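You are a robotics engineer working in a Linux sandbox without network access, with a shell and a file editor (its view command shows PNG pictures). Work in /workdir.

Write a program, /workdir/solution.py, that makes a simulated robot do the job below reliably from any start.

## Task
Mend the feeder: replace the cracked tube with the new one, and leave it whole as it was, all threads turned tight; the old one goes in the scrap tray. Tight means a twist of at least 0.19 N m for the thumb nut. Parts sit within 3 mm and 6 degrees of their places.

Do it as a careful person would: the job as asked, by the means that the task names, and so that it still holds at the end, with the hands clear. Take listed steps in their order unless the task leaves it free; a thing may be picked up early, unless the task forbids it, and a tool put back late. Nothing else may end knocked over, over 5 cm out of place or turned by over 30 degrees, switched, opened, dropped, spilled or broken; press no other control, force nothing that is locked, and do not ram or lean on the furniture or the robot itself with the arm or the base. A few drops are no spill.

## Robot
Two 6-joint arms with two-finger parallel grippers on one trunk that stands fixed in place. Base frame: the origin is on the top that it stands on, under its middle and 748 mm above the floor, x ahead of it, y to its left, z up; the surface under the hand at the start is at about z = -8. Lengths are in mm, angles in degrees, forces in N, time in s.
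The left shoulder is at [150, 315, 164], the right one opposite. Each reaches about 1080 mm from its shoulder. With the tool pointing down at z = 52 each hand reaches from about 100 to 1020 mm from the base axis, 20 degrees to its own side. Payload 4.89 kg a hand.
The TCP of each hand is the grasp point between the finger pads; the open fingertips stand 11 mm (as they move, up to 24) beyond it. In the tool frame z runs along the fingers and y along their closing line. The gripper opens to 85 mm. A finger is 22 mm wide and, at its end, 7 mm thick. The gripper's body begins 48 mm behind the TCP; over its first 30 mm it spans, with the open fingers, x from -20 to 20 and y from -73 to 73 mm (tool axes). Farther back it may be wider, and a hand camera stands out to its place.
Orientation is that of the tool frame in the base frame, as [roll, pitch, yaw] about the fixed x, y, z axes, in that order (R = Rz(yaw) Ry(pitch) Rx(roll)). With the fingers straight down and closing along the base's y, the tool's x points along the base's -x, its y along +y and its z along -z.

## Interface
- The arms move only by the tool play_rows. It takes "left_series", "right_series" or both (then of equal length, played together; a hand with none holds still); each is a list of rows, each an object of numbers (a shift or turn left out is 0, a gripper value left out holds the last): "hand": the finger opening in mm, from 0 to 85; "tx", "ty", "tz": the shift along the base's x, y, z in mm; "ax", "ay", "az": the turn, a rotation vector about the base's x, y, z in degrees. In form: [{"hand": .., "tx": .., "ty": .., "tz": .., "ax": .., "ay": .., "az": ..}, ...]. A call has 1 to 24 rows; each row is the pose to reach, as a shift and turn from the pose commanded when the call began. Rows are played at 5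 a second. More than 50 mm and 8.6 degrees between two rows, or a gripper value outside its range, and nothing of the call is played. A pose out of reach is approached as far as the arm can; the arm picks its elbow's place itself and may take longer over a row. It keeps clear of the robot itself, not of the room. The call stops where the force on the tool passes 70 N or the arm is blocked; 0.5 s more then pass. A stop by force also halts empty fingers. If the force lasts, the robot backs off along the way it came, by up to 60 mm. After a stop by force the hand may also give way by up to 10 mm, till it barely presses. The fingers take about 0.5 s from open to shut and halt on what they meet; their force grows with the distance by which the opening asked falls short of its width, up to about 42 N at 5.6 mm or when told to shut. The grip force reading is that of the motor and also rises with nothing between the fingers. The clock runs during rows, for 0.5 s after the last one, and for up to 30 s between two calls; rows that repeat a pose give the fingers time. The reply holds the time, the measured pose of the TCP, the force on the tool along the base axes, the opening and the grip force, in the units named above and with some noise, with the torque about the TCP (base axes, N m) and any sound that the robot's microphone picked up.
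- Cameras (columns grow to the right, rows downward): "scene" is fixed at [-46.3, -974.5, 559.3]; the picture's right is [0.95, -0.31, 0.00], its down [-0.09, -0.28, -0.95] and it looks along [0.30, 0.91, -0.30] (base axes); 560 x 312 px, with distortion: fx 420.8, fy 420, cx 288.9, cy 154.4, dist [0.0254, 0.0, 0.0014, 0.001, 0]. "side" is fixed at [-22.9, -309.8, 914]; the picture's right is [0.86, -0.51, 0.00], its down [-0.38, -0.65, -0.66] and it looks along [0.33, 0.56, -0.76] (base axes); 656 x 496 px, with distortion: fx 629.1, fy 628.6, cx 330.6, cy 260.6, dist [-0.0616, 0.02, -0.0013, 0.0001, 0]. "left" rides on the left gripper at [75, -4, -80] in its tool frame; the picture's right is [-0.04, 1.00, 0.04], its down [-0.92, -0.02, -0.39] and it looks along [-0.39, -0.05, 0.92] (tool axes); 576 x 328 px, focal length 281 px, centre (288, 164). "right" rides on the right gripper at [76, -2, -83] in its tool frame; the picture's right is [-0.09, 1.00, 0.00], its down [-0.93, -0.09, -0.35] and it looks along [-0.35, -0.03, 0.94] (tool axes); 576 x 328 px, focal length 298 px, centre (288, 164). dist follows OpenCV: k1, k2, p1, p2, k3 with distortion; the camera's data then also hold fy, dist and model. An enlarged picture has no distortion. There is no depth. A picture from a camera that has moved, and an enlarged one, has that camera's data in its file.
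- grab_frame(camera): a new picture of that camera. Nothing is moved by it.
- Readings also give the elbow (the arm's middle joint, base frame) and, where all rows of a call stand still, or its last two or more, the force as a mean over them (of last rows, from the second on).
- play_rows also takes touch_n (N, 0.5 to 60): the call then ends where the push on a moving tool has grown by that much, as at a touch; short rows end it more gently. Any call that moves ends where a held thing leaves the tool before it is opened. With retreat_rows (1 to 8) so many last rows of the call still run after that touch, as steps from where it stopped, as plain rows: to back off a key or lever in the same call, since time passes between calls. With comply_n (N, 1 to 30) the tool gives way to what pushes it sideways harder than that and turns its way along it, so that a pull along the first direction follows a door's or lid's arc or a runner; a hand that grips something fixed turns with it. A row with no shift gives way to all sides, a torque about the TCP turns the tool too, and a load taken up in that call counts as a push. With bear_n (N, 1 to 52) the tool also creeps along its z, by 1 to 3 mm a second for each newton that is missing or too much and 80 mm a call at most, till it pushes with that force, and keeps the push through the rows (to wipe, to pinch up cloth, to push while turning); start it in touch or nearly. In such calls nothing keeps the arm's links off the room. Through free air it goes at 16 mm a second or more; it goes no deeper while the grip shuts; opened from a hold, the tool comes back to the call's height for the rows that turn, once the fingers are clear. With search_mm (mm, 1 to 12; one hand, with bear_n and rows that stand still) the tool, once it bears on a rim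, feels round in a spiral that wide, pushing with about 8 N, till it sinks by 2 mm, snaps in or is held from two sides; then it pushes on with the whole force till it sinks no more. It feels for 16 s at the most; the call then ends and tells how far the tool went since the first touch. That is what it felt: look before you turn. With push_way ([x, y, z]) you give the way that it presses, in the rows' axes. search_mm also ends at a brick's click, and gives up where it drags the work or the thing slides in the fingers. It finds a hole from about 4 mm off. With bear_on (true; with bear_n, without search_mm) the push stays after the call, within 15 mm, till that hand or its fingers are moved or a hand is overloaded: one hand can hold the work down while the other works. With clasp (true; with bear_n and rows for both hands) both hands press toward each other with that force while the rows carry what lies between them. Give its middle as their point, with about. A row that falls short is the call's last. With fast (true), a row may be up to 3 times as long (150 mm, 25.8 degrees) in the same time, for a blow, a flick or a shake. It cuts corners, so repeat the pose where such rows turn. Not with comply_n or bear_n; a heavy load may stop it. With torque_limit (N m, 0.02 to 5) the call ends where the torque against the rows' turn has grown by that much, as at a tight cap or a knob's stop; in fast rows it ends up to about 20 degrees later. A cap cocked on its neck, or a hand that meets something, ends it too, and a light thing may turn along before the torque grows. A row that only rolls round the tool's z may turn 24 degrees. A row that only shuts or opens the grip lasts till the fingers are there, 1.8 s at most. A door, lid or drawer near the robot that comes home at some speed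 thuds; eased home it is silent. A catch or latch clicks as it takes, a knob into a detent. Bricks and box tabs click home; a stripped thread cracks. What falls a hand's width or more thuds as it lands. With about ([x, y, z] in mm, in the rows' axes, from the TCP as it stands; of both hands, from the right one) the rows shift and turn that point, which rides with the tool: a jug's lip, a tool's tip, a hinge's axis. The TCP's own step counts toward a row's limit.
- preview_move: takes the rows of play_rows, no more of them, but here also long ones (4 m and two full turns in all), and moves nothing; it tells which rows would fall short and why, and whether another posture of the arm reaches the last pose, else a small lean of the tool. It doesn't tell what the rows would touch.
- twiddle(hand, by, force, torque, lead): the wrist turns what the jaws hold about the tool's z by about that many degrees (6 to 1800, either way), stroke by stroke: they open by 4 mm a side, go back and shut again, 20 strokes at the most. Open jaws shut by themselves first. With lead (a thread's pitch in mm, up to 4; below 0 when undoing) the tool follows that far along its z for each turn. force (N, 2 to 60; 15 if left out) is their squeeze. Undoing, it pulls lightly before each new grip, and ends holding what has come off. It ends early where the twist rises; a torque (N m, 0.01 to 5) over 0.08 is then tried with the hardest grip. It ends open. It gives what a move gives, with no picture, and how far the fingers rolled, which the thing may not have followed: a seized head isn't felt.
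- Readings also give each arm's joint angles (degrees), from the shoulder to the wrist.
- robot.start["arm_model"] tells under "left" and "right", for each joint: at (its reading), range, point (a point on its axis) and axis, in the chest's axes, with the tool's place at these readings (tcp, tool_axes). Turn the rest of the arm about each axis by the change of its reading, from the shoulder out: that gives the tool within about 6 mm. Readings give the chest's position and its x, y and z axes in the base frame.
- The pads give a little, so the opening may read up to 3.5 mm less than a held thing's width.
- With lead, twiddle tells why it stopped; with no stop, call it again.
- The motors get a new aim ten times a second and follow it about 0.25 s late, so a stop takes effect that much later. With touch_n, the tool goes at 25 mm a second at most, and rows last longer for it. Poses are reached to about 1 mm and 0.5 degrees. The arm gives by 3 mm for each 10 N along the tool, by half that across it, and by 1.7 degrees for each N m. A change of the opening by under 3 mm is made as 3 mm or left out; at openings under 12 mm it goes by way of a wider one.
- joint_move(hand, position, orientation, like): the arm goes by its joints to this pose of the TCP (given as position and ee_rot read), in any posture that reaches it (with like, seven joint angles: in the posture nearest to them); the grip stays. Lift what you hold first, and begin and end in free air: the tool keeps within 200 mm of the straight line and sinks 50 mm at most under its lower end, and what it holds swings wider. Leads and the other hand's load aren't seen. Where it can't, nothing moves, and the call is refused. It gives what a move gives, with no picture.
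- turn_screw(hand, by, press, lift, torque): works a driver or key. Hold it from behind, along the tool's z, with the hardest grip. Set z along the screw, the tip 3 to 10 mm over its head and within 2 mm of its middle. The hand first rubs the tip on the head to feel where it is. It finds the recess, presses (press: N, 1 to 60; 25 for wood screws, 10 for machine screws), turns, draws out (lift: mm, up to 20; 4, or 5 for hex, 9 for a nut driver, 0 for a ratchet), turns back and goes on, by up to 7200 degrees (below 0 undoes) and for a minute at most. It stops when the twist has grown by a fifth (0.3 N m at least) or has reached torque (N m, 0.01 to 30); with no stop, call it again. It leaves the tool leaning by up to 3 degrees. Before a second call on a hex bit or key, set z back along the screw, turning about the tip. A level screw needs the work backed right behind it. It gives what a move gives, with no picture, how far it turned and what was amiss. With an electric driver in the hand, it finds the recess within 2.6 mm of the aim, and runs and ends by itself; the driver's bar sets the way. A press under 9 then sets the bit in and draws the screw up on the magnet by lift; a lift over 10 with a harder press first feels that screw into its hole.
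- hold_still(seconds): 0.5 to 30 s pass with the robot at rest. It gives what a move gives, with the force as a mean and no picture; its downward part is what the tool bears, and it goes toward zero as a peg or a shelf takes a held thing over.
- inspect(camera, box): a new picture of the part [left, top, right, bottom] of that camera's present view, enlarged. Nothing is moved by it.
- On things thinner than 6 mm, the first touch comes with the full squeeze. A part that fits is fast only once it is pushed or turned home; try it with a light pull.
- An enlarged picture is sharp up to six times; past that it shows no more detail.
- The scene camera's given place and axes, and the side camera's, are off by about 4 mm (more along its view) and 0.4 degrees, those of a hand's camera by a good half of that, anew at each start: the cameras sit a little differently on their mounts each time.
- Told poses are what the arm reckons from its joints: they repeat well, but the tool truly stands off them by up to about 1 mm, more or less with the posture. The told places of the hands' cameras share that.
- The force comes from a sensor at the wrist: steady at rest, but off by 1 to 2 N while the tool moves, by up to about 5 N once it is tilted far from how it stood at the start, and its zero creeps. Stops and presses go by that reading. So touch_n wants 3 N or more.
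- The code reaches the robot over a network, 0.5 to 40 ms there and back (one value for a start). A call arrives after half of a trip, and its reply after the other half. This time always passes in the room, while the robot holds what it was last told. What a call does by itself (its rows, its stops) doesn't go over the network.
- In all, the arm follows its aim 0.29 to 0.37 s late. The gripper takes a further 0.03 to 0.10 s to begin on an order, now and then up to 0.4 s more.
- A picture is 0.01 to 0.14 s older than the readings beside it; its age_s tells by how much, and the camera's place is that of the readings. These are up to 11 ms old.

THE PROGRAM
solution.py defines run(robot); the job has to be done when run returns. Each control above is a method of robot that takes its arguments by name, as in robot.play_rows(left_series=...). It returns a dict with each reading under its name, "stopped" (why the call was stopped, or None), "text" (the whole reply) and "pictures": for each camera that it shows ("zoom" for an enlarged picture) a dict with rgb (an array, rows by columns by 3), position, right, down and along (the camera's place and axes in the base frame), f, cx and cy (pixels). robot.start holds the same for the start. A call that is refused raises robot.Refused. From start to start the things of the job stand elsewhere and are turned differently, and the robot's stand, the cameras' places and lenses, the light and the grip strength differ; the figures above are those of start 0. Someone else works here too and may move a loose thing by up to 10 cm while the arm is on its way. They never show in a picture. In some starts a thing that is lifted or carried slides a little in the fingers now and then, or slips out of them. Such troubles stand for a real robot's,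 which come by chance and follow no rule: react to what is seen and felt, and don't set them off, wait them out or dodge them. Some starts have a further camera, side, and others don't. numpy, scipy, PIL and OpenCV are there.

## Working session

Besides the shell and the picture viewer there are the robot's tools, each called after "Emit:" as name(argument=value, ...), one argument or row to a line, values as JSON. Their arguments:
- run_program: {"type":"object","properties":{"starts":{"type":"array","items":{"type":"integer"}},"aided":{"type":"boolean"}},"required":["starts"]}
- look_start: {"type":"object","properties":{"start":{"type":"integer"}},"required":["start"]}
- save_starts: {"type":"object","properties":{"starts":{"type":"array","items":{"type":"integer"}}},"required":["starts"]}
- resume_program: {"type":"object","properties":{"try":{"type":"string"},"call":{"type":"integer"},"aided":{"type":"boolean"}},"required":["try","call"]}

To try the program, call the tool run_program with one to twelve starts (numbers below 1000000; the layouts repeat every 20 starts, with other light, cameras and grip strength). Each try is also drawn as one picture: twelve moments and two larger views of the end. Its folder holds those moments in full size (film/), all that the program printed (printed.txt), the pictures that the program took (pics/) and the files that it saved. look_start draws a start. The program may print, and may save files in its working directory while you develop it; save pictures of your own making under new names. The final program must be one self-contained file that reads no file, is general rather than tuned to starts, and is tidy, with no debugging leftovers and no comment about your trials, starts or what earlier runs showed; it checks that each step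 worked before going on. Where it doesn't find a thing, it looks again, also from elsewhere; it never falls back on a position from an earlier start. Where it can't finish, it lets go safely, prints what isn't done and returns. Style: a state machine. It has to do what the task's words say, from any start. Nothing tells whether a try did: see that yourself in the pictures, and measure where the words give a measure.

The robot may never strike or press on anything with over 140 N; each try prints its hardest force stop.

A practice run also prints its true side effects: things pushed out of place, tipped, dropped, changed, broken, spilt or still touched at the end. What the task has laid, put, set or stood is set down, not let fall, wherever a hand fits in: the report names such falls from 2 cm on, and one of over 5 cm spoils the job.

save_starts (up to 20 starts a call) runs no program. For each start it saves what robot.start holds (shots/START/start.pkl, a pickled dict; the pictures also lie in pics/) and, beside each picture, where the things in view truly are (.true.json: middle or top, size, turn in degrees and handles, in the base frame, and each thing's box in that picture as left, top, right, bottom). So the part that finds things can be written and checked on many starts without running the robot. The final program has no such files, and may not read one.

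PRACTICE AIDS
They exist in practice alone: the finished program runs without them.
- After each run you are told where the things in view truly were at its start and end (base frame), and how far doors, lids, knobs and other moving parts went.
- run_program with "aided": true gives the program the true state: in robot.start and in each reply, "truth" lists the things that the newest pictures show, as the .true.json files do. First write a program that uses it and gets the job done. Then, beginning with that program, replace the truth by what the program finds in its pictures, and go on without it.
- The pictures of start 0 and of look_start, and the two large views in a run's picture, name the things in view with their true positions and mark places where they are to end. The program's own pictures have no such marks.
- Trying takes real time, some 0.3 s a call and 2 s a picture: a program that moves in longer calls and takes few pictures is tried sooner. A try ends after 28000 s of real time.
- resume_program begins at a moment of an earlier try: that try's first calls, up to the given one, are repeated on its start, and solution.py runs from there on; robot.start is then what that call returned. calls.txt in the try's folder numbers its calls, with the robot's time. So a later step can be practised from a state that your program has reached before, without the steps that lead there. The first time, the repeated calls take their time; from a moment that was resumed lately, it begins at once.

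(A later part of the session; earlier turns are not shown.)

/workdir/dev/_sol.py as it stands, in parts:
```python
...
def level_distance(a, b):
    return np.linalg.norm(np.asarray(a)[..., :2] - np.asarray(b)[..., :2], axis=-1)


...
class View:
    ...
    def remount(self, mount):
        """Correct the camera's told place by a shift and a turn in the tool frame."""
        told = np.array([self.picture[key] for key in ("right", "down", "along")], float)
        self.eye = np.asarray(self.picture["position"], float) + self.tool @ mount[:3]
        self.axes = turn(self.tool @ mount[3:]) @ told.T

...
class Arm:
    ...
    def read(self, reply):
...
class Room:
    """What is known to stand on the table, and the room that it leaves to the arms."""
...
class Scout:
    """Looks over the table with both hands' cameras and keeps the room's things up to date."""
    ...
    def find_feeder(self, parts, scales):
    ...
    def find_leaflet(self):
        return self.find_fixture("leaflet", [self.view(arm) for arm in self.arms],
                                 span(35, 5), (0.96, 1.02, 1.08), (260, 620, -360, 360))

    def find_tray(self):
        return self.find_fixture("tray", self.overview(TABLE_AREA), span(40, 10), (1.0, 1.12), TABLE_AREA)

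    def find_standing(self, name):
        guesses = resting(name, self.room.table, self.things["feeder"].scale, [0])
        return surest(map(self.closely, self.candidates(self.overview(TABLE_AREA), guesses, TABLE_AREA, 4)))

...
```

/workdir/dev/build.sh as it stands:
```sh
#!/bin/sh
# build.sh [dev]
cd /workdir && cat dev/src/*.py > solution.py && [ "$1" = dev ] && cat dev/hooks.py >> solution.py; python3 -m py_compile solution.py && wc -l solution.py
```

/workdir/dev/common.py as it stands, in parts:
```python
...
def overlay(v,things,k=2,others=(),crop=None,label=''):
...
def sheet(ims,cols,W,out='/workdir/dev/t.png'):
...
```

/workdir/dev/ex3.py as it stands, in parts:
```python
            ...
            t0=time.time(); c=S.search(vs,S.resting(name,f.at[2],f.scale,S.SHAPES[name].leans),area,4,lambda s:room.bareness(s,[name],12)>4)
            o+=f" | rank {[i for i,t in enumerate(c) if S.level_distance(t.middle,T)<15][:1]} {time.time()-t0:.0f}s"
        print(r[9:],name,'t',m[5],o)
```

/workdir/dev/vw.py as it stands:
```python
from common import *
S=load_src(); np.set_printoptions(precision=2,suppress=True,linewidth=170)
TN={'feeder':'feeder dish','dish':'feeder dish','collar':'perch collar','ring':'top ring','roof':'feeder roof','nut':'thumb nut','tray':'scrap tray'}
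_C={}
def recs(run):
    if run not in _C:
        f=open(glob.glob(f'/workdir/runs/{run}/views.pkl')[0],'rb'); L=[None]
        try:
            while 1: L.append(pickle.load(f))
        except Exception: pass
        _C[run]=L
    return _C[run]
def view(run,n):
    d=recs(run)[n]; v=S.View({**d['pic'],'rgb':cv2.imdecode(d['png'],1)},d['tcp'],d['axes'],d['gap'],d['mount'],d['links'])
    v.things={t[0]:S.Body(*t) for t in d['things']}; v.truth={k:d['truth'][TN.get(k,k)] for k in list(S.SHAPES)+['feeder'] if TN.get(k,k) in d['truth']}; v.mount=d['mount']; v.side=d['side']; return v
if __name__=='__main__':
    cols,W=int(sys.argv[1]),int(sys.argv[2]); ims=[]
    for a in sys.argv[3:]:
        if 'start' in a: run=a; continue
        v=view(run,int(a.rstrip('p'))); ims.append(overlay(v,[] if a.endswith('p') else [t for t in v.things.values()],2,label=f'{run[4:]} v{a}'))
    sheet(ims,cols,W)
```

```bash
cd /workdir/dev && cat common.py | head -40; ls ../runs | sed 's/_start.*//' | uniq -c; grep -h -E "found|register|STATE choose" ../runs/013_start50/log.txt | head -7 | cut -c1-200
```

```text
import json,glob,pickle,numpy as np
def truth(s):
    T={}
    for f in glob.glob(f'/workdir/shots/{s}/pics/*.true.json'):
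        for t in json.load(open(f))['things']:
            T[t['name']+('_top' if 'top' in t else '')]=t
    return T
def start(s): return pickle.load(open(f'/workdir/shots/{s}/start.pkl','rb'))
import cv2,types,sys
def load_src(upto='z'):
    m=types.ModuleType('sol'); sys.modules['sol']=m
    src=''.join(open(f).read() for f in sorted(glob.glob('/workdir/dev/src/*.py')) if f.split('/')[-1][0]<=upto)
    open('/workdir/dev/_sol.py','w').write(src)
    exec(compile(src,'/workdir/dev/_sol.py','exec'),m.__dict__); return m
def overlay(v,things,k=2,others=(),crop=None,label=''):
    im=cv2.resize((v.rgb*255).astype(np.uint8),None,fx=k,fy=k,interpolation=cv2.INTER_CUBIC)[...,::-1].copy()
    allp=[]
    for i,t in enumerate(things):
        _,px,_=v.edges_of(t,[*others,*things[:i],*things[i+1:]])
        for p in px: cv2.circle(im,tuple(np.round(((p+.5)*k-.5)*16).astype(int)),12,(255,0,255),-1,cv2.LINE_AA,4)
        allp+=list(px)
    if crop and allp:
        a=np.array(allp); c=(a.min(0)+a.max(0))/2*k; h=(a.max(0)-a.min(0)).max()*k/2+crop
        im=cv2.getRectSubPix(im,(int(2*h),int(2*h)),tuple(map(float,c)))
    im=im[::-1,::-1].copy()
    return im,label
def sheet(ims,cols,W,out='/workdir/dev/t.png'):
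    o=[]
    for im,lab in ims:
        im=cv2.resize(im,(W,int(im.shape[0]*W/im.shape[1])),interpolation=cv2.INTER_AREA if W<im.shape[1] else cv2.INTER_CUBIC)
        cv2.putText(im,lab,(3,14),0,0.45,(0,0,0),3);cv2.putText(im,lab,(3,14),0,0.45,(0,255,255),1); o.append(im)
    H=max(i.shape[0] for i in o)
    o=[np.vstack([i,np.zeros((H-i.shape[0],W,3),np.uint8)]) for i in o]
    while len(o)%cols: o.append(np.zeros((H,W,3),np.uint8))
    cv2.imwrite(out,np.vstack([np.hstack(o[i:i+cols]) for i in range(0,len(o),cols)]))
      1 002
      1 003
      1 004
      1 005
      1 006
      3 007
      1 008
     12 009
      3 010
     10 011
      6 012
     10 013
      8 014
  register [(1, 0.83), (2, 0.82)] [186.7 264.4  -1.3] 1.009 [[0.79, 0.29, -0.76, -0.12, -0.02, -0.15], [-0.82, -0.46, 0.24, -0.01, -0.22, -0.01]] TRUE [186.0, 264.0, 82.0] yaw -90.0 tilt 0
  found feeder mid [186.7 264.4  93.4] lean 0.0 yaw 0 1.009 TRUE [186.0, 264.0, 82.0] yaw -90.0 tilt 0
  found leaflet mid [414.2 120.9 141.1] lean 0.0 yaw -5 1.087 
  found tray mid [266.3 463.9  14.1] lean 0.0 yaw -7 1.14 
  found new tube mid [182.7  24.6  26.9] lean 0.0 yaw 0 1.009 TRUE [183.0, 24.0, 24.0] yaw -73.0 tilt 0
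STATE choose None #13 t8
  register [(10, 0.81), (11, 0.83), (12, 0.67), (13, 0.8)] [186.5 264.1  -3.3] 1.01 [[-2.18, -1.61, -0.24, -0.03, -0.0, -0.06]] TRUE [186.0, 264.0, 82.0] yaw -90.0 tilt 0
```

```bash
cd /workdir/dev && cat > disc.py <<'E'
from vw import *
import time,re,types
for run in sorted(sum((glob.glob('/workdir/runs/'+g) for g in sys.argv[1:]),[])):
    r=run.split('/')[-1]; s=int(r.split('start')[1])
    log=open(run+'/log.txt').read()
    old={m[1]:np.array(m[2].split(),float) for m in reversed(list(re.finditer(r'found ([a-z ]+) mid \[([^\]]+)\]',log)))}
    arms=[types.SimpleNamespace(base=np.array([60,y,164]),mount=np.zeros(6),calibrated=False) for y in (-420,420)]
    room=S.Room(arms); sc=S.Scout(room); n=[0]
    def vw(arm,points=None):
        n[0]+=1; v=view(r,n[0]); v.remount(arm.mount); return v
    sc.view=vw; o=''; t0=time.time()
    c0=sc.candidates; C=[]
    def cand(*a,**k): C[:]=c0(*a,**k); return C
    sc.candidates=cand
    def rep(name,t):
        global o
        rank=[i for i,c in enumerate(C) if S.level_distance(c.middle,old[name])<25][:1]
        o+=f" {name[:4]} r{rank}"+(f" e{S.level_distance(t.middle,old[name]):.0f}" if t else ' NONE'); 
        if t: sc.things[name]=t
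    rep('feeder',sc.find_feeder(S.FOUND_ORDER,(1.0,1.1))); room.table=sc.things['feeder'].at[2]
    rep('leaflet',sc.find_leaflet()); rep('tray',sc.find_tray())
    sc.closely=lambda t:(1,t)
    rep('new tube',sc.find_standing('new tube'))
    print(r,o,f'{time.time()-t0:.0f}s',flush=True); _C=None
    import vw as V; V._C.clear()
E
(python3 disc.py '013*' > /tmp/a.txt 2>&1 &  python3 disc.py '011*' > /tmp/b.txt 2>&1; wait; cat /tmp/a.txt /tmp/b.txt)
```

```text
013_start41  feed r[0] e0 leaf r[0] e1 tray r[0] e3 new  r[0] e1 6s
013_start44  feed r[0] e0 leaf r[0] e0 tray r[0] e0 new  r[0] e2 6s
013_start50  feed r[0] e1 leaf r[0] e0 tray r[0] e1 new  r[0] e1 6s
013_start51  feed r[0] e0 leaf r[0] e0 tray r[0] e0 new  r[0] e3 6s
013_start52  feed r[0] e0 leaf r[0] e0 tray r[0] e3 new  r[0] e1 6s
013_start53  feed r[0] e0 leaf r[0] e0 tray r[0] e0 new  r[0] e1 6s
013_start54  feed r[0] e0 leaf r[0] e0 tray r[0] e2 new  r[0] e2 6s
013_start55  feed r[0] e0 leaf r[0] e0 tray r[0] e4 new  r[0] e2 6s
013_start56  feed r[0] e0 leaf r[0] e0 tray r[0] e0 new  r[0] e2 6s
013_start57  feed r[0] e0 leaf r[0] e0 tray r[0] e0 new  r[0] e2 6s
011_start40  feed r[0] e0 leaf r[0] e0 tray r[0] e1 new  r[0] e4 6s
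011_start41  feed r[0] e0 leaf r[0] e0 tray r[0] e2 new  r[0] e1 6s
011_start42  feed r[0] e0 leaf r[0] e0 tray r[0] e0 new  r[0] e2 6s
011_start43  feed r[0] e0 leaf r[0] e0 tray r[0] e0 new  r[0] e4 6s
011_start44  feed r[0] e0 leaf r[0] e0 tray r[0] e0 new  r[0] e2 6s
011_start45  feed r[0] e0 leaf r[0] e0 tray r[0] e2 new  r[0] e1 6s
011_start46  feed r[0] e0 leaf r[0] e0 tray r[0] e1 new  r[0] e1 6s
011_start47  feed r[0] e0 leaf r[0] e0 tray r[0] e0 new  r[0] e13 6s
011_start48  feed r[0] e0 leaf r[0] e0 tray r[0] e0 new  r[0] e1 6s
011_start49  feed r[0] e0 leaf r[0] e0 tray r[0] e0 new  r[0] e4 6s
```

```bash
cd /workdir/dev && grep -m3 "new tube" ../runs/011_start47/log.txt | cut -c1-200; ./build.sh dev
```

```text
  sight v9 0.81 new tube mid [  17.4 -222.8   27.4] lean 0.0 yaw 0 moved [-2.6 13.2  0. ] TRUE [18.0, -237.0, 22.0] yaw 74.0 tilt 0
  found new tube mid [  17.4 -222.8   27.4] lean 0.0 yaw 0 1.013 TRUE [18.0, -237.0, 22.0] yaw 74.0 tilt 0
  plan right new tube (array([  10.2, -221.5,   42.2,  -10. ,   45. ]), array([ 232.5, -167.3,   10.5]), -10)
1755 solution.py
```

Emit:
run_program(
  starts=[58,59,60,61,62,63,64,65,66,67],
)

```text
start 58: the program ran to its end; ended at 953 s after 722 calls; force stops 0; side effects: none; picture: runs/015_start58/film.png
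truly, at the start (base frame, mm): feeder dish middle [218.0, 151.0, 91.0], turned -101.0 degrees; new tube middle [210.0, -50.0, 26.0], turned 38.0 degrees; perch collar middle [218.0, 151.0, 81.0], turned -101.0 degrees; short tube middle [218.0, 151.0, 109.0], turned -101.0 degrees; feeder roof middle [218.0, 151.0, 153.0], turned -101.0 degrees; thumb nut middle [218.0, 151.0, 190.0], turned -101.0 degrees; cracked tube middle [218.0, 151.0, 45.0], turned -101.0 degrees; scrap tray top [284.0, 377.0, -2.0], turned -81.0 degrees; bird seed carton middle [563.0, 525.0, 58.0], turned 147.0 degrees; leaflet middle [517.0, 161.0, 131.0], turned -87.0 degrees; scrap tray middle [284.0, 377.0, 9.0], turned -81.0 degrees
truly, at the end (base frame, mm): feeder dish middle [218.0, 149.0, 91.0], turned -126.0 degrees; new tube middle [218.0, 148.0, 45.0], turned -7.0 degrees; perch collar middle [217.0, 148.0, 81.0], turned -126.0 degrees; short tube middle [217.0, 148.0, 108.0], turned -126.0 degrees; feeder roof middle [217.0, 148.0, 152.0], turned -126.0 degrees; thumb nut middle [218.0, 149.0, 190.0], turned -74.0 degrees; cracked tube middle [286.0, 375.0, 30.0], turned -100.0 degrees; scrap tray top [284.0, 377.0, -2.0], turned -81.0 degrees
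mount: the new tube does not go down to its seat
mount: the new tube does not go down to its seat
end 952.9 722 149

start 59: the program ran to its end; ended at 665 s after 450 calls; force stops 0; side effects: none; picture: runs/015_start59/film.png
truly, at the start (base frame, mm): feeder dish middle [298.0, -19.0, 83.0], turned -82.0 degrees; new tube middle [352.0, -344.0, 24.0], turned 67.0 degrees; perch collar middle [298.0, -19.0, 75.0], turned -82.0 degrees; short tube middle [298.0, -19.0, 100.0], turned -82.0 degrees; feeder roof middle [298.0, -19.0, 140.0], turned -82.0 degrees; thumb nut middle [298.0, -19.0, 175.0], turned -82.0 degrees; cracked tube middle [298.0, -19.0, 41.0], turned -82.0 degrees; scrap tray top [252.0, 199.0, -1.0], turned -83.0 degrees; leaflet middle [551.0, -142.0, 138.0], turned -84.0 degrees; bird seed carton middle [542.0, 383.0, 85.0], turned -34.0 degrees
truly, at the end (base frame, mm): feeder dish middle [298.0, -19.0, 83.0], turned -82.0 degrees; new tube middle [298.0, -19.0, 41.0], turned 74.0 degrees; perch collar middle [299.0, -19.0, 75.0], turned -82.0 degrees; short tube middle [299.0, -19.0, 100.0], turned -84.0 degrees; feeder roof middle [299.0, -19.0, 140.0], turned -83.0 degrees; thumb nut middle [298.0, -19.0, 175.0], turned -112.0 degrees; cracked tube middle [258.0, 203.0, 28.0], turned -53.0 degrees; scrap tray top [252.0, 199.0, -1.0], turned -83.0 degrees
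pick: the hand met something on its way to the new tube
end 664.3 450 86

start 60: the program ran to its end; ended at 879 s after 584 calls; force stops 0; side effects: none; picture: runs/015_start60/film.png
truly, at the start (base frame, mm): feeder dish middle [209.0, 158.0, 77.0], turned -110.0 degrees; new tube middle [308.0, -21.0, 20.0], turned 160.0 degrees; perch collar middle [209.0, 158.0, 69.0], turned -110.0 degrees; short tube middle [209.0, 158.0, 93.0], turned -110.0 degrees; feeder roof middle [209.0, 158.0, 132.0], turned -110.0 degrees; thumb nut middle [209.0, 158.0, 166.0], turned -110.0 degrees; cracked tube middle [209.0, 158.0, 36.0], turned -110.0 degrees; scrap tray top [228.0, 362.0, -4.0], turned -82.0 degrees; leaflet middle [489.0, 49.0, 122.0], turned -77.0 degrees; bird seed carton middle [477.0, 613.0, 80.0], turned -46.0 degrees
truly, at the end (base frame, mm): feeder dish middle [206.0, 158.0, 77.0], turned -111.0 degrees; new tube middle [207.0, 159.0, 36.0], turned -132.0 degrees; perch collar middle [206.0, 157.0, 69.0], turned -108.0 degrees; short tube middle [206.0, 158.0, 93.0], turned -81.0 degrees; feeder roof middle [206.0, 158.0, 132.0], turned -111.0 degrees; thumb nut middle [206.0, 158.0, 166.0], turned -137.0 degrees; cracked tube middle [227.0, 360.0, 24.0], turned -110.0 degrees; scrap tray top [229.0, 362.0, -4.0], turned -82.0 degrees
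pick: the fingers did not close on the short tube
end 878.6 584 106

start 61: the program ran to its end; ended at 678 s after 435 calls; force stops 0; side effects: none; picture: runs/015_start61/film.png
truly, at the start (base frame, mm): feeder dish middle [215.0, 56.0, 77.0], turned -78.0 degrees; new tube middle [372.0, 28.0, 20.0], turned 136.0 degrees; perch collar middle [215.0, 56.0, 69.0], turned -78.0 degrees; short tube middle [215.0, 56.0, 93.0], turned -78.0 degrees; feeder roof middle [215.0, 56.0, 132.0], turned -78.0 degrees; thumb nut middle [215.0, 56.0, 166.0], turned -78.0 degrees; cracked tube middle [215.0, 56.0, 36.0], turned -78.0 degrees; scrap tray top [336.0, 388.0, -5.0], turned -113.0 degrees; bird seed carton middle [621.0, 558.0, 87.0], turned -30.0 degrees; leaflet middle [554.0, 138.0, 121.0], turned -94.0 degrees; scrap tray middle [336.0, 388.0, 5.0], turned -113.0 degrees
truly, at the end (base frame, mm): feeder dish middle [211.0, 61.0, 77.0], turned -88.0 degrees; new tube middle [211.0, 60.0, 36.0], turned 49.0 degrees; perch collar middle [211.0, 61.0, 69.0], turned 93.0 degrees; short tube middle [210.0, 61.0, 93.0], turned -86.0 degrees; feeder roof middle [211.0, 61.0, 132.0], turned -87.0 degrees; thumb nut middle [211.0, 61.0, 166.0], turned 20.0 degrees; cracked tube middle [333.0, 383.0, 23.0], turned -48.0 degrees; scrap tray top [336.0, 388.0, -5.0], turned -113.0 degrees
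pick: the fingers did not close on the collar
end 677.1 435 83

start 62: the program ran to its end; ended at 755 s after 483 calls; force stops 0; side effects: none; picture: runs/015_start62/film.png
truly, at the start (base frame, mm): feeder dish middle [188.0, 71.0, 83.0], turned -66.0 degrees; new tube middle [95.0, -111.0, 26.0], turned -108.0 degrees; perch collar middle [188.0, 71.0, 75.0], turned -66.0 degrees; short tube middle [188.0, 71.0, 99.0], turned -66.0 degrees; feeder roof middle [188.0, 71.0, 138.0], turned -66.0 degrees; thumb nut middle [188.0, 71.0, 172.0], turned -66.0 degrees; cracked tube middle [188.0, 71.0, 42.0], turned -66.0 degrees; scrap tray top [231.0, 313.0, 2.0], turned -85.0 degrees; bird seed carton middle [509.0, 544.0, 58.0], turned -33.0 degrees; leaflet middle [498.0, -67.0, 130.0], turned -85.0 degrees
truly, at the end (base frame, mm): feeder dish middle [188.0, 71.0, 83.0], turned -66.0 degrees; new tube middle [188.0, 71.0, 42.0], turned -119.0 degrees; perch collar middle [189.0, 71.0, 75.0], turned -13.0 degrees; short tube middle [188.0, 71.0, 99.0], turned -11.0 degrees; feeder roof middle [188.0, 71.0, 138.0], turned -11.0 degrees; thumb nut middle [188.0, 71.0, 172.0], turned 127.0 degrees; cracked tube middle [230.0, 314.0, 30.0], turned -66.0 degrees; scrap tray top [231.0, 313.0, 2.0], turned -85.0 degrees
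pick: the fingers did not close on the collar
end 754.3 483 80

start 63: the program ran to its end; ended at 555 s after 617 calls; force stops 0; side effects: none; picture: runs/015_start63/film.png
truly, at the start (base frame, mm): feeder dish middle [349.0, -131.0, 87.0], turned -58.0 degrees; new tube middle [390.0, -275.0, 28.0], turned 86.0 degrees; perch collar middle [349.0, -131.0, 79.0], turned -58.0 degrees; short tube middle [349.0, -131.0, 103.0], turned -58.0 degrees; feeder roof middle [349.0, -131.0, 143.0], turned -58.0 degrees; thumb nut middle [349.0, -131.0, 178.0], turned -58.0 degrees; cracked tube middle [349.0, -131.0, 46.0], turned -58.0 degrees; scrap tray top [347.0, 152.0, 4.0], turned -83.0 degrees; leaflet middle [600.0, -175.0, 139.0], turned -100.0 degrees; scrap tray middle [347.0, 152.0, 13.0], turned -83.0 degrees
truly, at the end (base frame, mm): feeder dish middle [351.0, -132.0, 87.0], turned -160.0 degrees; new tube middle [390.0, -275.0, 28.0], turned 86.0 degrees; perch collar middle [160.0, -173.0, 10.0], turned -153.0 degrees; short tube middle [260.0, -224.0, 20.0], turned -164.0 degrees; top ring middle [435.0, -24.0, 7.0], turned -165.0 degrees; feeder roof middle [235.0, -24.0, 20.0], turned -157.0 degrees; thumb nut middle [360.0, 1.0, 14.0], turned 106.0 degrees; cracked tube middle [348.0, 155.0, 32.0], turned -159.0 degrees; scrap tray top [347.0, 153.0, 4.0], turned -83.0 degrees
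unscrew: the nut does not come loose
unscrew: the nut does not come loose
unscrew: the nut does not come loose
pick: the new tube is not where it was
review: the right arm fell short of its goal
review: the right arm fell short of its goal
review: the right arm fell short of its goal
review: the right arm fell short of its goal
Not done: the new tube is not mounted; the collar is not mounted; the short tube is not mounted; the ring is not mounted; the roof is not mounted; the nut is not mounted; the nut has not been tightened
end 554.8 617 382

start 64: the program ran to its end; ended at 642 s after 417 calls; force stops 0; side effects: none; picture: runs/015_start64/film.png
truly, at the start (base frame, mm): feeder dish middle [233.0, 80.0, 92.0], turned -97.0 degrees; new tube middle [269.0, -98.0, 29.0], turned -154.0 degrees; perch collar middle [233.0, 80.0, 83.0], turned -97.0 degrees; short tube middle [233.0, 80.0, 110.0], turned -97.0 degrees; feeder roof middle [233.0, 80.0, 152.0], turned -97.0 degrees; thumb nut middle [233.0, 80.0, 189.0], turned -97.0 degrees; cracked tube middle [233.0, 80.0, 48.0], turned -97.0 degrees; scrap tray top [362.0, 292.0, 3.0], turned -90.0 degrees; leaflet middle [522.0, -90.0, 131.0], turned -94.0 degrees; bird seed carton middle [697.0, 491.0, 86.0], turned -85.0 degrees
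truly, at the end (base frame, mm): feeder dish middle [233.0, 80.0, 92.0], turned -98.0 degrees; new tube middle [233.0, 79.0, 48.0], turned -162.0 degrees; perch collar middle [233.0, 79.0, 83.0], turned -94.0 degrees; short tube middle [233.0, 79.0, 109.0], turned -97.0 degrees; feeder roof middle [233.0, 79.0, 152.0], turned -98.0 degrees; thumb nut middle [233.0, 80.0, 188.0], turned -53.0 degrees; cracked tube middle [362.0, 295.0, 33.0], turned -97.0 degrees; scrap tray top [362.0, 292.0, 3.0], turned -90.0 degrees
put_aside: the part slipped out of the fingers
end 641.1 417 69

start 65: the program ran to its end; ended at 622 s after 443 calls; force stops 0; side effects: none; picture: runs/015_start65/film.png
truly, at the start (base frame, mm): feeder dish middle [303.0, -107.0, 86.0], turned -17.0 degrees; new tube middle [273.0, -274.0, 22.0], turned -50.0 degrees; perch collar middle [303.0, -107.0, 77.0], turned -17.0 degrees; short tube middle [303.0, -107.0, 103.0], turned -17.0 degrees; feeder roof middle [303.0, -107.0, 146.0], turned -17.0 degrees; thumb nut middle [303.0, -107.0, 183.0], turned -17.0 degrees; cracked tube middle [303.0, -107.0, 41.0], turned -17.0 degrees; scrap tray top [247.0, 201.0, -5.0], turned -65.0 degrees; leaflet middle [567.0, 29.0, 131.0], turned -80.0 degrees
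truly, at the end (base frame, mm): feeder dish middle [304.0, -106.0, 86.0], turned -18.0 degrees; new tube middle [304.0, -106.0, 40.0], turned -67.0 degrees; perch collar middle [303.0, -106.0, 76.0], turned -18.0 degrees; short tube middle [303.0, -106.0, 103.0], turned -31.0 degrees; feeder roof middle [303.0, -106.0, 146.0], turned -12.0 degrees; thumb nut middle [304.0, -106.0, 183.0], turned -116.0 degrees; cracked tube middle [248.0, 199.0, 26.0], turned -17.0 degrees; scrap tray top [247.0, 201.0, -5.0], turned -65.0 degrees
pick: the fingers did not close on the short tube
end 621.6 443 80

start 66: the program ran to its end; ended at 651 s after 446 calls; force stops 0; side effects: none; picture: runs/015_start66/film.png
truly, at the start (base frame, mm): feeder dish middle [305.0, 54.0, 96.0], turned -92.0 degrees; new tube middle [291.0, -103.0, 30.0], turned -154.0 degrees; perch collar middle [305.0, 54.0, 87.0], turned -92.0 degrees; short tube middle [305.0, 54.0, 114.0], turned -92.0 degrees; feeder roof middle [305.0, 54.0, 159.0], turned -92.0 degrees; thumb nut middle [305.0, 54.0, 197.0], turned -92.0 degrees; cracked tube middle [305.0, 54.0, 49.0], turned -92.0 degrees; scrap tray top [351.0, 295.0, 2.0], turned -104.0 degrees; leaflet middle [571.0, 53.0, 125.0], turned -80.0 degrees; bird seed carton middle [603.0, 427.0, 61.0], turned 73.0 degrees; scrap tray middle [351.0, 295.0, 12.0], turned -104.0 degrees
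truly, at the end (base frame, mm): feeder dish middle [305.0, 54.0, 96.0], turned -92.0 degrees; new tube middle [306.0, 54.0, 49.0], turned -64.0 degrees; perch collar middle [306.0, 54.0, 87.0], turned -93.0 degrees; short tube middle [305.0, 54.0, 114.0], turned -93.0 degrees; feeder roof middle [306.0, 53.0, 159.0], turned -93.0 degrees; thumb nut middle [305.0, 54.0, 197.0], turned 52.0 degrees; cracked tube middle [350.0, 296.0, 34.0], turned -93.0 degrees; scrap tray top [351.0, 295.0, 2.0], turned -104.0 degrees
pick: the new tube is not where it was
end 651.0 446 77

start 67: the program ran to its end; ended at 638 s after 417 calls; force stops 0; side effects: none; picture: runs/015_start67/film.png
truly, at the start (base frame, mm): feeder dish middle [232.0, -166.0, 81.0], turned -90.0 degrees; new tube middle [18.0, -237.0, 22.0], turned 74.0 degrees; perch collar middle [232.0, -166.0, 72.0], turned -90.0 degrees; short tube middle [232.0, -166.0, 96.0], turned -90.0 degrees; feeder roof middle [232.0, -166.0, 136.0], turned -90.0 degrees; thumb nut middle [232.0, -166.0, 170.0], turned -90.0 degrees; cracked tube middle [232.0, -166.0, 39.0], turned -90.0 degrees; scrap tray top [307.0, 130.0, -2.0], turned -112.0 degrees; leaflet middle [470.0, -133.0, 136.0], turned -110.0 degrees; bird seed carton middle [604.0, 234.0, 78.0], turned -48.0 degrees; scrap tray middle [307.0, 130.0, 8.0], turned -112.0 degrees
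truly, at the end (base frame, mm): feeder dish middle [231.0, -168.0, 81.0], turned -93.0 degrees; new tube middle [232.0, -168.0, 39.0], turned -19.0 degrees; perch collar middle [231.0, -168.0, 72.0], turned -93.0 degrees; short tube middle [231.0, -168.0, 97.0], turned -94.0 degrees; feeder roof middle [231.0, -168.0, 136.0], turned -92.0 degrees; thumb nut middle [231.0, -168.0, 170.0], turned -153.0 degrees; cracked tube middle [304.0, 133.0, 26.0], turned -90.0 degrees; scrap tray top [307.0, 130.0, -2.0], turned -112.0 degrees
end 637.3 417 67
```

```bash
cd /workdir/dev; grep -n -E "STATE|!!" ../runs/015_start63/log.txt | cut -c1-120 | head -40; ./lg 015_start63 20 75 140
```

```text
1:STATE start None #0 t0
19:STATE choose None #20 t7
22:STATE calibrate nut #21 t17
29:STATE choose nut #31 t29
31:STATE pick nut #31 t29
37:STATE unscrew nut #36 t45
52:  !! unscrew Trouble('the nut does not come loose')
53:STATE recover nut #50 t63
59:STATE review nut #55 t71
68:STATE choose nut #63 t77
72:STATE pick nut #64 t80
77:STATE unscrew nut #68 t89
92:  !! unscrew Trouble('the nut does not come loose')
93:STATE recover nut #82 t108
98:STATE review nut #86 t114
107:STATE choose nut #94 t120
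111:STATE pick nut #95 t123
116:STATE unscrew nut #99 t132
131:  !! unscrew Trouble('the nut does not come loose')
132:STATE recover nut #113 t151
137:STATE review nut #117 t157
146:STATE choose nut #125 t164
150:STATE pick nut #126 t167
155:STATE unscrew nut #130 t177
222:STATE lift nut #196 t283
225:STATE put_aside nut #198 t285
234:STATE choose nut #206 t301
236:STATE pick roof #206 t301
242:STATE lift roof #211 t309
245:STATE put_aside roof #213 t311
253:STATE choose roof #220 t322
255:STATE pick ring #220 t322
260:STATE lift ring #224 t330
263:STATE put_aside ring #226 t333
271:STATE choose ring #233 t344
273:STATE pick short tube #233 t344
280:STATE lift short tube #239 t355
283:STATE put_aside short tube #241 t358
291:STATE choose short tube #248 t369
293:STATE pick collar #248 t369
STATE choose None #20 t7
 plan right nut (([350.2, -129.6, 191.9, 0. , 0.]), ([335. , 0. , 0.3]), 0)
 r#21 t17 l employ<choose n7 [59.6 200.6 680. -40.1 0.2] g85.1 F[0.2 -0.1 0.] M-0.01 
STATE calibrate nut #21 t17
 r#23 t20 r travel<circle_feeder n10 [350.1 -130.2 298.5 -44.8 -0.2] g85.1 F[0.1 0.4 0.2] M0.01 
 r#25 t22 r travel<circle_feeder n9 [272.7 -129.7 154.7 0.2 40.1] g85.1 F[0.6 0. 0.2] M0.00 
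 r#27 t24 r travel<circle_feeder n6 [271. -210.7 169.4 28.9 13.4] g85.1 F[0.1 1.1 0.4] M-0.03 
 r#28 t27 r travel<circle_feeder n9 [350.2 -207.2 154. 90.1 40.2] g85.1 F[0.4 3.6 3.8] M0.04 
 r#30 t29 r travel<circle_feeder n9 [350.4 -129.6 298.3 134.9 -0.1] g85.1 F[0.1 0.2 -0.1] M0.01 
 register [(17, 0.82), (18, 0.84), (19, 0.71), (20, 0.67), (21, 0.79)] [349.9 -131.8 -0.2] 1.024 [[-0.6, -2.85, 0.92, 0.08, 0.08, -0.26]] 
STATE choose nut #31 t29
 plan right nut (([349.9, -131.8, 190.8, 140. , 0.]), ([360. , 0. , -0.2]), 140)
STATE pick nut #31 t29
 r#32 t36 r travel<pick n20 [349.9 -130.8 277.8 -12.8 -0.1] g46.4 F[0.1 0. -0.8] M0.01 
 r#33 t40 r travel<pick n17 [349.6 -131.9 260.8 -138.6 -0.2] g46.4 F[-0.3 0.3 -0.1] M0.02 
 sight v22 0.90 nut mid [349.4 -131.5 177.7] yaw -57 moved [-0.5 0.3 0.] 
 r#35 t43 r feel<pick n15 [350.1 -131.4 190.6 -138.5 -0.2] g46.4 F[-0.1 0.2 -0.3] M0.03 
 r#36 t45 r set_gap<grip n2 [349.9 -131.3 190.7 -138.5 -0.2] g24.5 F[-0.5 0.2 0.6] M-0.02 
STATE unscrew nut #36 t45
 r#37 t46 r nudge<bear n2 [349.9 -131.3 190.7 -138.5 -0.2] g24.5 F[-0.4 -0.4 2.9] M-0.01 
 r#38 t48 r roll<turn_nut n3 [350. -131.1 190.4 -126.6 -0.2] g24.5 F[-0.5 -0.3 3.] M-0.29 
 r#39 t48 r roll<turn_nut n1 [350.1 -131. 190.3 -123.7 -0.3] g24.5 F[-0.4 0.3 3.3] M-0.29 
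 r#40 t50 r roll<turn_nut n3 [349.7 -131.4 189.5 -111.6 -0.1] g24.5 F[-0.4 0.3 3.4] M-0.27 
 r#41 t50 r roll<turn_nut n1 [349.7 -131.4 189.4 -108.7 -0.1] g24.5 F[0.1 0.3 3.] M-0.30 
 r#42 t52 r roll<turn_nut n3 [349.5 -131.4 189.2 -96.8 -0.1] g24.8 F[-0.1 0.3 0.5] M-0.22 
 r#43 t52 r roll<turn_nut n1 [349.5 -131.4 189.2 -93.6 -0.2] g24.5 F[0. -0.2 0.5] M-0.19 
 r#44 t54 r roll<turn_nut n3 [349.4 -131.3 189.2 -81.3 -0.2] g23.9 F[-0.1 0.2 0.] M-0.07 
 r#45 t54 r roll<turn_nut n1 [349.4 -131.4 189.2 -78.4 -0.2] g23.9 F[-0.3 0. -0.3] M-0.23 
 r#46 t56 r roll<turn_nut n3 [349.4 -131.4 189.1 -66.9 -0.2] g23.9 F[-0.1 0. 0.2] M-0.25 
 r#47 t56 r roll<turn_nut n1 [349.4 -131.4 189.1 -63.8 -0.2] g23.9 F[0.2 0.1 0.2] M-0.30 
 r#48 t58 r roll<turn_nut n3 [349.3 -131.5 189.1 -51.9 -0.2] g23.9 F[-0.3 0.4 0.1] M-0.27 
 r#49 t58 r roll<turn_nut n1 [349.3 -131.5 189. -48.9 -0.2] g23.9 F[-0.2 0.3 0.1] M-0.30 
 r#50 t63 r roll<turn_nut n16 [350.2 -131.4 188.1 -138.1 -0.1] g24.5 F[0.6 -0.1 0.2] M0.10 
 !! unscrew Trouble('the nut does not come loose')
STATE recover nut #50 t63
 r#51 t64 r nudge<threaded n2 [349.9 -131.5 188.1 -138.4 -0.1] g24.5 F[-0.4 -0.1 -9.3] M-0.02 
 r#52 t66 r nudge<threaded n2 [350. -131.5 188.1 -138.4 -0.1] g24.5 F[0.3 0.3 -3.1] M-0.02 
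 r#53 t67 r nudge<bear n2 [350. -131.5 188.1 -138.4 -0.1] g24.5 F[-0.3 -0.4 -0.3] M-0.02 
 r#54 t69 r set_gap<let_go n2 [349.9 -131.5 187.4 -138.4 -0.1] g46.8 F[-0.1 0.5 0.2] M-0.03 
 r#55 t71 r release<free_hand n4 [349.6 -131.8 258.5 -138.4 -0.2] g46.8 F[0. -0.2 -0.3] M-0.03 
STATE review nut #55 t71
 r#56 t75 r travel<withdraw n19 [309.3 -229.6 670.3 -0. -20.] g85.1 F[-0.1 -0.1 0.] M0.00 
 r#57 t77 l man_lookouts<look_from_above n7 [310.3 230.6 669.9 -0. -15.7] g85.1 F[-1.4 0.9 0.5] M0.05 
 sight v23 0.83 feeder mid [350. -132.2 87.1] yaw -57 moved [0.6 -0.7 0.] 
 sight v24 0.77 feeder mid [351.2 -131.1 87.1] yaw -57 moved [1.8 0.4 0.] 
 sight v25 0.77 tray mid [347. 151.2 13.4] yaw 7 moved [-2.3 -2.8 0.] 
 sight v26 0.65 new tube mid [390.2 -275.6 28.3] yaw 0 moved [-0.4 -2.8 0.] 
 sight v27 0.56 new tube mid [389.6 -276.1 28.3] yaw 0 moved [-1. -3.4 0.] 
 sight v28 0.92 nut mid [350.6 -131.6 175.1] lean 0.3 yaw -57 moved [1. 0.2 0.] 
STATE choose nut #63 t77
 seated True nut off [0.2 -0.3 -2.6] lean 0.3 rod [349.4 -131.5 -0.2] 
 plan right nut (([349.4, -131.5, 190.8, 0. , 0.]), ([360. , 0. , -0.2]), 0)
 r#64 t80 l employ<choose n7 [59.5 200.1 680.1 -40.2 -0.1] g85.1 F[-0.3 -0.3 0.3] M-0.01 
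STATE pick nut #64 t80
 r#65 t85 r travel<pick n19 [349.2 -131.5 260.7 -138.3 0.2] g46.4 F[0.1 0. 0.5] M-0.02 
 sight v29 0.90 nut mid [349.7 -131.8 177.7] yaw -57 moved [0.3 -0.3 0.] 
 r#67 t88 r feel<pick n14 [349.9 -131.5 191.2 -138.1 0.1] g46.4 F[-0.3 -0.1 0.4] M-0.02 
 r#68 t89 r set_gap<grip n2 [349.9 -131.6 191.3 -138.1 0.1] g24.5 F[0.1 -0.5 0.1] M0.01 
STATE unscrew nut #68 t89
 r#69 t90 r nudge<bear n2 [349.9 -131.6 191.3 -138.1 0.1] g24.5 F[-1. -0.8 4.9] M0.00 
 r#70 t92 r roll<turn_nut n3 [349.9 -131.5 190.8 -126. -0.2] g23.9 F[-0.9 -1. 4.9] M-0.04 
 r#71 t93 r roll<turn_nut n1 [350.1 -131.3 190.7 -123.4 -0.2] g23.9 F[-0.8 -0.5 5.] M-0.17 
 r#72 t94 r roll<turn_nut n3 [349.5 -131.6 190.5 -111.7 0.] g23.9 F[-0.3 -0.4 2.9] M-0.30 
 r#73 t95 r roll<turn_nut n1 [349.7 -131.5 190.5 -108.7 0.] g23.9 F[0. -0.1 2.7] M-0.33 
 r#74 t96 r roll<turn_nut n3 [349.7 -131.4 190.3 -96.6 -0.1] g24.5 F[0.2 0.6 2.6] M-0.32 
 r#75 t97 r roll<turn_nut n1 [349.6 -131.4 190.2 -93.8 -0.1] g24.5 F[0. 0.3 2.6] M-0.31 
```

```bash
cd /workdir/dev && ./lg 015_start63 76 150 140 | grep -v -E "sight|travel|plan|look" | sed 's/roll<turn_nut//' | cut -c1-100
```

```text
 r#76 t98 r  n3 [349.4 -131.2 189.8 -81.5 -0.1] g24.5 F[-0.1 0.1 2.8] M-0.25 
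 r#77 t99 r  n1 [349.4 -131.2 189.7 -78.3 -0.2] g24.8 F[0.6 0.2 0.] M-0.23 
 r#78 t100 r  n3 [349.4 -131.6 189.6 -66.5 -0.2] g24.5 F[-0.4 0.5 -0.5] M-0.09 
 r#79 t101 r  n1 [349.4 -131.7 189.6 -63.4 -0.2] g24.5 F[0.1 0. 0.] M-0.11 
 r#80 t102 r  n3 [349.3 -131.7 189.6 -51.5 -0.2] g23.9 F[-0.2 0.3 -0.3] M-0.26 
 r#81 t103 r  n1 [349.4 -131.7 189.6 -48.6 -0.2] g23.9 F[0.2 -0.4 0.3] M-0.28 
 r#82 t108 r  n16 [349.3 -132. 188.5 -138. 0.] g24.5 F[0.2 0.6 -0.1] M0.10 
 !! unscrew Trouble('the nut does not come loose')
STATE recover nut #82 t108
 r#83 t109 r nudge<threaded n2 [348.9 -132.2 188.5 -138.2 -0.] g24.5 F[0. 0.2 -12.7] M-0.03 
 r#84 t110 r nudge<threaded n2 [349.5 -131.8 188.5 -138.2 -0.] g24.5 F[-0.7 -0.1 -0.4] M-0.03 
 r#85 t112 r set_gap<let_go n2 [349.5 -131.9 189.6 -138.2 -0.] g46.8 F[0.1 -0.1 -0.9] M-0.02 
 r#86 t114 r release<free_hand n4 [349.2 -132.1 260.1 -138.2 -0.] g46.8 F[0.9 -0.1 -0.5] M0.00 
STATE review nut #86 t114
STATE choose nut #94 t120
 seated True nut off [-0.4 -0.2 -2.8] lean 0.2 rod [349.7 -131.8 -0.2] 
 r#95 t123 l employ<choose n7 [60. 200.1 680.2 -40.1 -0.1] g85.1 F[0. -0.1 0.1] M-0.01 
STATE pick nut #95 t123
 r#98 t131 r feel<pick n15 [349.4 -131.5 190.9 -138.3 -0.] g46.4 F[0.2 0.1 -0.1] M0.00 
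 r#99 t132 r set_gap<grip n2 [349.4 -131.6 191.1 -138.3 -0.] g24.5 F[0.1 -0.4 0.6] M0.00 
STATE unscrew nut #99 t132
 r#100 t133 r nudge<bear n2 [349.4 -131.6 191.1 -138.3 -0.] g24.5 F[-1. -0.6 5.1] M-0.01 
 r#101 t135 r  n3 [349.3 -131.7 190.7 -126.3 -0.3] g24.5 F[1.1 1.2 2.3] M-0.15 
 r#102 t135 r  n1 [349.4 -131.7 190.6 -123.3 -0.3] g24.5 F[-0.3 -0.1 2.3] M-0.14 
 r#103 t137 r  n3 [349.3 -131.6 190.4 -111.6 -0.3] g23.9 F[-0.2 0.1 2.9] M-0.14 
 r#104 t138 r  n1 [349.3 -131.6 190.3 -108.9 -0.3] g23.9 F[0.2 0.2 2.9] M-0.28 
 r#105 t139 r  n3 [349.2 -131.5 190.1 -96.6 -0.3] g23.9 F[0. 0.7 2.8] M-0.32 
 r#106 t140 r  n1 [349.3 -131.6 190. -93.9 -0.3] g23.9 F[-0.3 0.1 2.6] M-0.29 
 r#107 t141 r  n3 [349.5 -131.6 189.6 -81.5 -0.1] g24.5 F[-0.1 0. 0.] M-0.26 
 r#108 t142 r  n1 [349.5 -131.6 189.6 -78.7 -0.1] g24.5 F[-0.2 0.1 -0.4] M-0.26 
 r#109 t143 r  n3 [349.5 -131.7 189.4 -66.5 -0.1] g24.8 F[-0.1 -0.1 -0.4] M-0.22 
 r#110 t144 r  n1 [349.5 -131.7 189.4 -63.5 -0.1] g24.8 F[-0.1 0.5 -0.5] M-0.16 
 r#111 t145 r  n3 [349.4 -131.7 189.4 -51.6 -0.1] g24.5 F[0.2 0. -0.1] M-0.11 
 r#112 t146 r  n1 [349.4 -131.8 189.4 -48.7 -0.1] g24.5 F[-0.2 -0.1 -0.3] M-0.17 
 r#113 t151 r  n16 [349.5 -132.1 188.6 -137.8 -0.1] g23.9 F[-0.3 0. -0.5] M0.12 
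 !! unscrew Trouble('the nut does not come loose')
STATE recover nut #113 t151
 r#114 t152 r nudge<threaded n2 [349.1 -132.3 188.7 -138.1 0.] g23.9 F[0. 0. -12.5] M-0.02 
 r#115 t154 r nudge<threaded n2 [350. -131.7 188.7 -138.1 -0.1] g23.9 F[0.3 -0.3 -1.] M0.00 
 r#116 t156 r set_gap<let_go n2 [349.6 -132. 189. -138.1 -0.] g46.8 F[0.1 0.3 -0.4] M0.00 
 r#117 t157 r release<free_hand n4 [349.2 -132.1 259.9 -138.1 -0.1] g46.8 F[0. 0.1 -1.1] M-0.03 
STATE review nut #117 t157
STATE choose nut #125 t164
 seated True nut off [0.5 0. -2.4] lean 0.1 rod [349.3 -131.8 -0.2] 
 r#126 t167 l employ<choose n7 [59.8 200.5 680.2 -39.9 0.] g85.1 F[0.8 -0.3 0.2] M-0.01 
STATE pick nut #126 t167
 r#129 t175 r feel<pick n14 [349.5 -131.9 190.6 -138.3 -0.] g46.8 F[0. 0.4 -0.3] M0.00 
 r#130 t177 r set_gap<grip n2 [349.5 -132. 190.8 -138.2 0.] g24.5 F[-0.2 0.1 -0.3] M0.05 
STATE unscrew nut #130 t177
 r#131 t178 r nudge<bear n2 [349.5 -132. 190.8 -138.2 -0.1] g24.5 F[-1.5 -0.6 5.1] M0.04 
 r#132 t179 r  n3 [349.9 -131.7 190.5 -127.2 -0.2] g23.9 F[-0.9 -0.5 5.4] M-0.32 
 r#133 t180 r  n1 [350. -131.7 190.5 -124. -0.2] g23.9 F[-1.2 -0.8 5.2] M-0.31 
 r#134 t181 r  n3 [350. -131.6 190.5 -111.7 -0.2] g23.9 F[-0.3 -0.4 2.8] M-0.16 
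 r#135 t182 r  n1 [349.9 -131.6 190.5 -108.7 -0.2] g23.9 F[-0.5 -0.3 3.2] M-0.13 
 r#136 t183 r  n3 [349.9 -131.6 190.5 -96.3 -0.2] g23.9 F[-2.8 2. 5.8] M-0.04 
 r#137 t184 r nudge<bear n2 [349.9 -131.6 190.5 -96.4 -0.2] g23.9 F[-0.2 -0.7 3.4] M-0.03 
 r#138 t185 r  n1 [349.9 -131.6 190.5 -93.6 -0.2] g23.9 F[-1.1 -1.1 5.5] M-0.06 
 r#139 t188 r  n13 [350. -131.4 191.3 189.8 -0.4] g23.9 F[3.5 0.1 2.] M-0.05 
 r#140 t189 r nudge<bear n2 [350. -131.4 191.3 189.8 -0.3] g23.9 F[-0.5 -0.3 2.7] M-0.04 
 r#141 t190 r nudge<bear n2 [350. -131.4 191.3 189.8 -0.3] g23.9 F[-0.3 0. -0.2] M0.00 
 r#142 t191 r nudge<threaded n2 [349.8 -131.5 191.3 189.7 -0.2] g23.9 F[0.2 0. -12.1] M-0.04 
 r#143 t192 r nudge<threaded n2 [349.8 -131.5 191.3 189.7 -0.2] g23.9 F[-1.1 -0.4 0.] M-0.04 
 r#144 t194 r set_gap<let_go n2 [349.8 -131.5 191.3 189.7 -0.2] g37.3 F[-0.3 -0.2 -0.2] M-0.01 
 r#145 t197 r roll<regrip n14 [349.8 -131.5 191.1 -138.5 -0.1] g37.3 F[0.1 -0.4 -0.2] M-0.01 
 r#146 t198 r regrip<unscrew n1 [349.6 -131.5 192. -138.3 0.4] g37.3 F[0.4 0.1 -0.3] M-0.01 
 r#147 t200 r set_gap<grip n2 [349.7 -131.5 192.1 -138.3 0.3] g24.5 F[-0.4 -0.6 3.] M0.01 
 r#148 t203 r  n14 [350.7 -131.2 193.1 190. 0.] g24.5 F[2.4 1.9 0.] M-0.03 
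 r#149 t204 r nudge<bear n2 [350.7 -131.2 193.1 189.8 0.1] g24.5 F[-0.2 -0.3 0.2] M0.02 
 r#150 t205 r nudge<threaded n2 [350.7 -131.2 193.1 189.8 0.1] g24.5 F[0.4 0.2 -9.] M0.03 
```

```bash
cd /workdir/dev && cat tw.py; ls ../runs/015_start63 ../runs/015_start63/film; sed -n 36,40p ../runs/015_start63/calls.txt | cut -c1-300
```

```text
import re,sys
for run in sys.argv[1:]:
    st=None; out=''; prev=''
    for l in open(f'/workdir/runs/{run}/log.txt'):
        if l.startswith('STATE'):
            if st=='tighten': print(run[-3:],out)
            st=l.split()[1]; out=l.split()[3]+' '+prev+' |'
        m=re.search(r' (\w+)<\S+ n\d+ \[(.*?)\] g(\S+) F\[(.*?)\] M(\S+)',l)
        if m:
            p=[float(x) for x in m[2].split()]; F=[round(float(x)) for x in m[4].split()]
            prev=f" {p[3]:.0f}:{m[5].replace('0.','.')}" if m[1]=='roll' else f" {m[1][0]}{F}{m[5].replace('0.','.')}".replace(', ',',')
            out+=prev
../runs/015_start63:
calls.txt
film
film.png
log.txt
pics
printed.txt
solution.py
views.pkl

../runs/015_start63/film:
00_0s.png
01_27s.png
02_56s.png
03_80s.png
04_108s.png
05_142s.png
06_191s.png
07_240s.png
08_301s.png
09_375s.png
10_464s.png
11_555s.png
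36 44.6 s play_rows
37 45.6 s play_rows
38 47.5 s play_rows
39 48.3 s play_rows
40 49.5 s play_rows
```

```bash
cd /workdir/dev && grep -E "sight v[0-9]+ .* nut mid" ../runs/015_start63/log.txt | cut -c1-60 | head -8; python3 - <<'E'
import sys; sys.argv=['x']
from vw import *
r='015_start63'
ims=[overlay(view(r,n),[],1,label=f'v{n}') for n in (17,24,31,38)]
for f in ('03_80s','05_142s','06_191s','07_240s'):
    ims.append((cv2.imread(f'/workdir/runs/{r}/film/{f}.png'),f))
sheet(ims,4,450)
E
```

```text
  sight v22 0.90 nut mid [ 349.4 -131.5  177.7] lean 0.0 yaw
  sight v28 0.92 nut mid [ 350.6 -131.6  175.1] lean 0.3 yaw
  sight v29 0.90 nut mid [ 349.7 -131.8  177.7] lean 0.0 yaw
  sight v35 0.93 nut mid [ 350.4 -131.7  174.9] lean 0.2 yaw
  sight v36 0.90 nut mid [ 349.3 -131.8  177.7] lean 0.0 yaw
  sight v42 0.91 nut mid [ 350.4 -131.8  175.3] lean 0.1 yaw
  sight v43 0.90 nut mid [ 349.7 -131.8  177.7] lean 0.0 yaw
  sight v63 0.89 nut mid [360.6   0.6  14.1] lean 0.0 yaw 13
```

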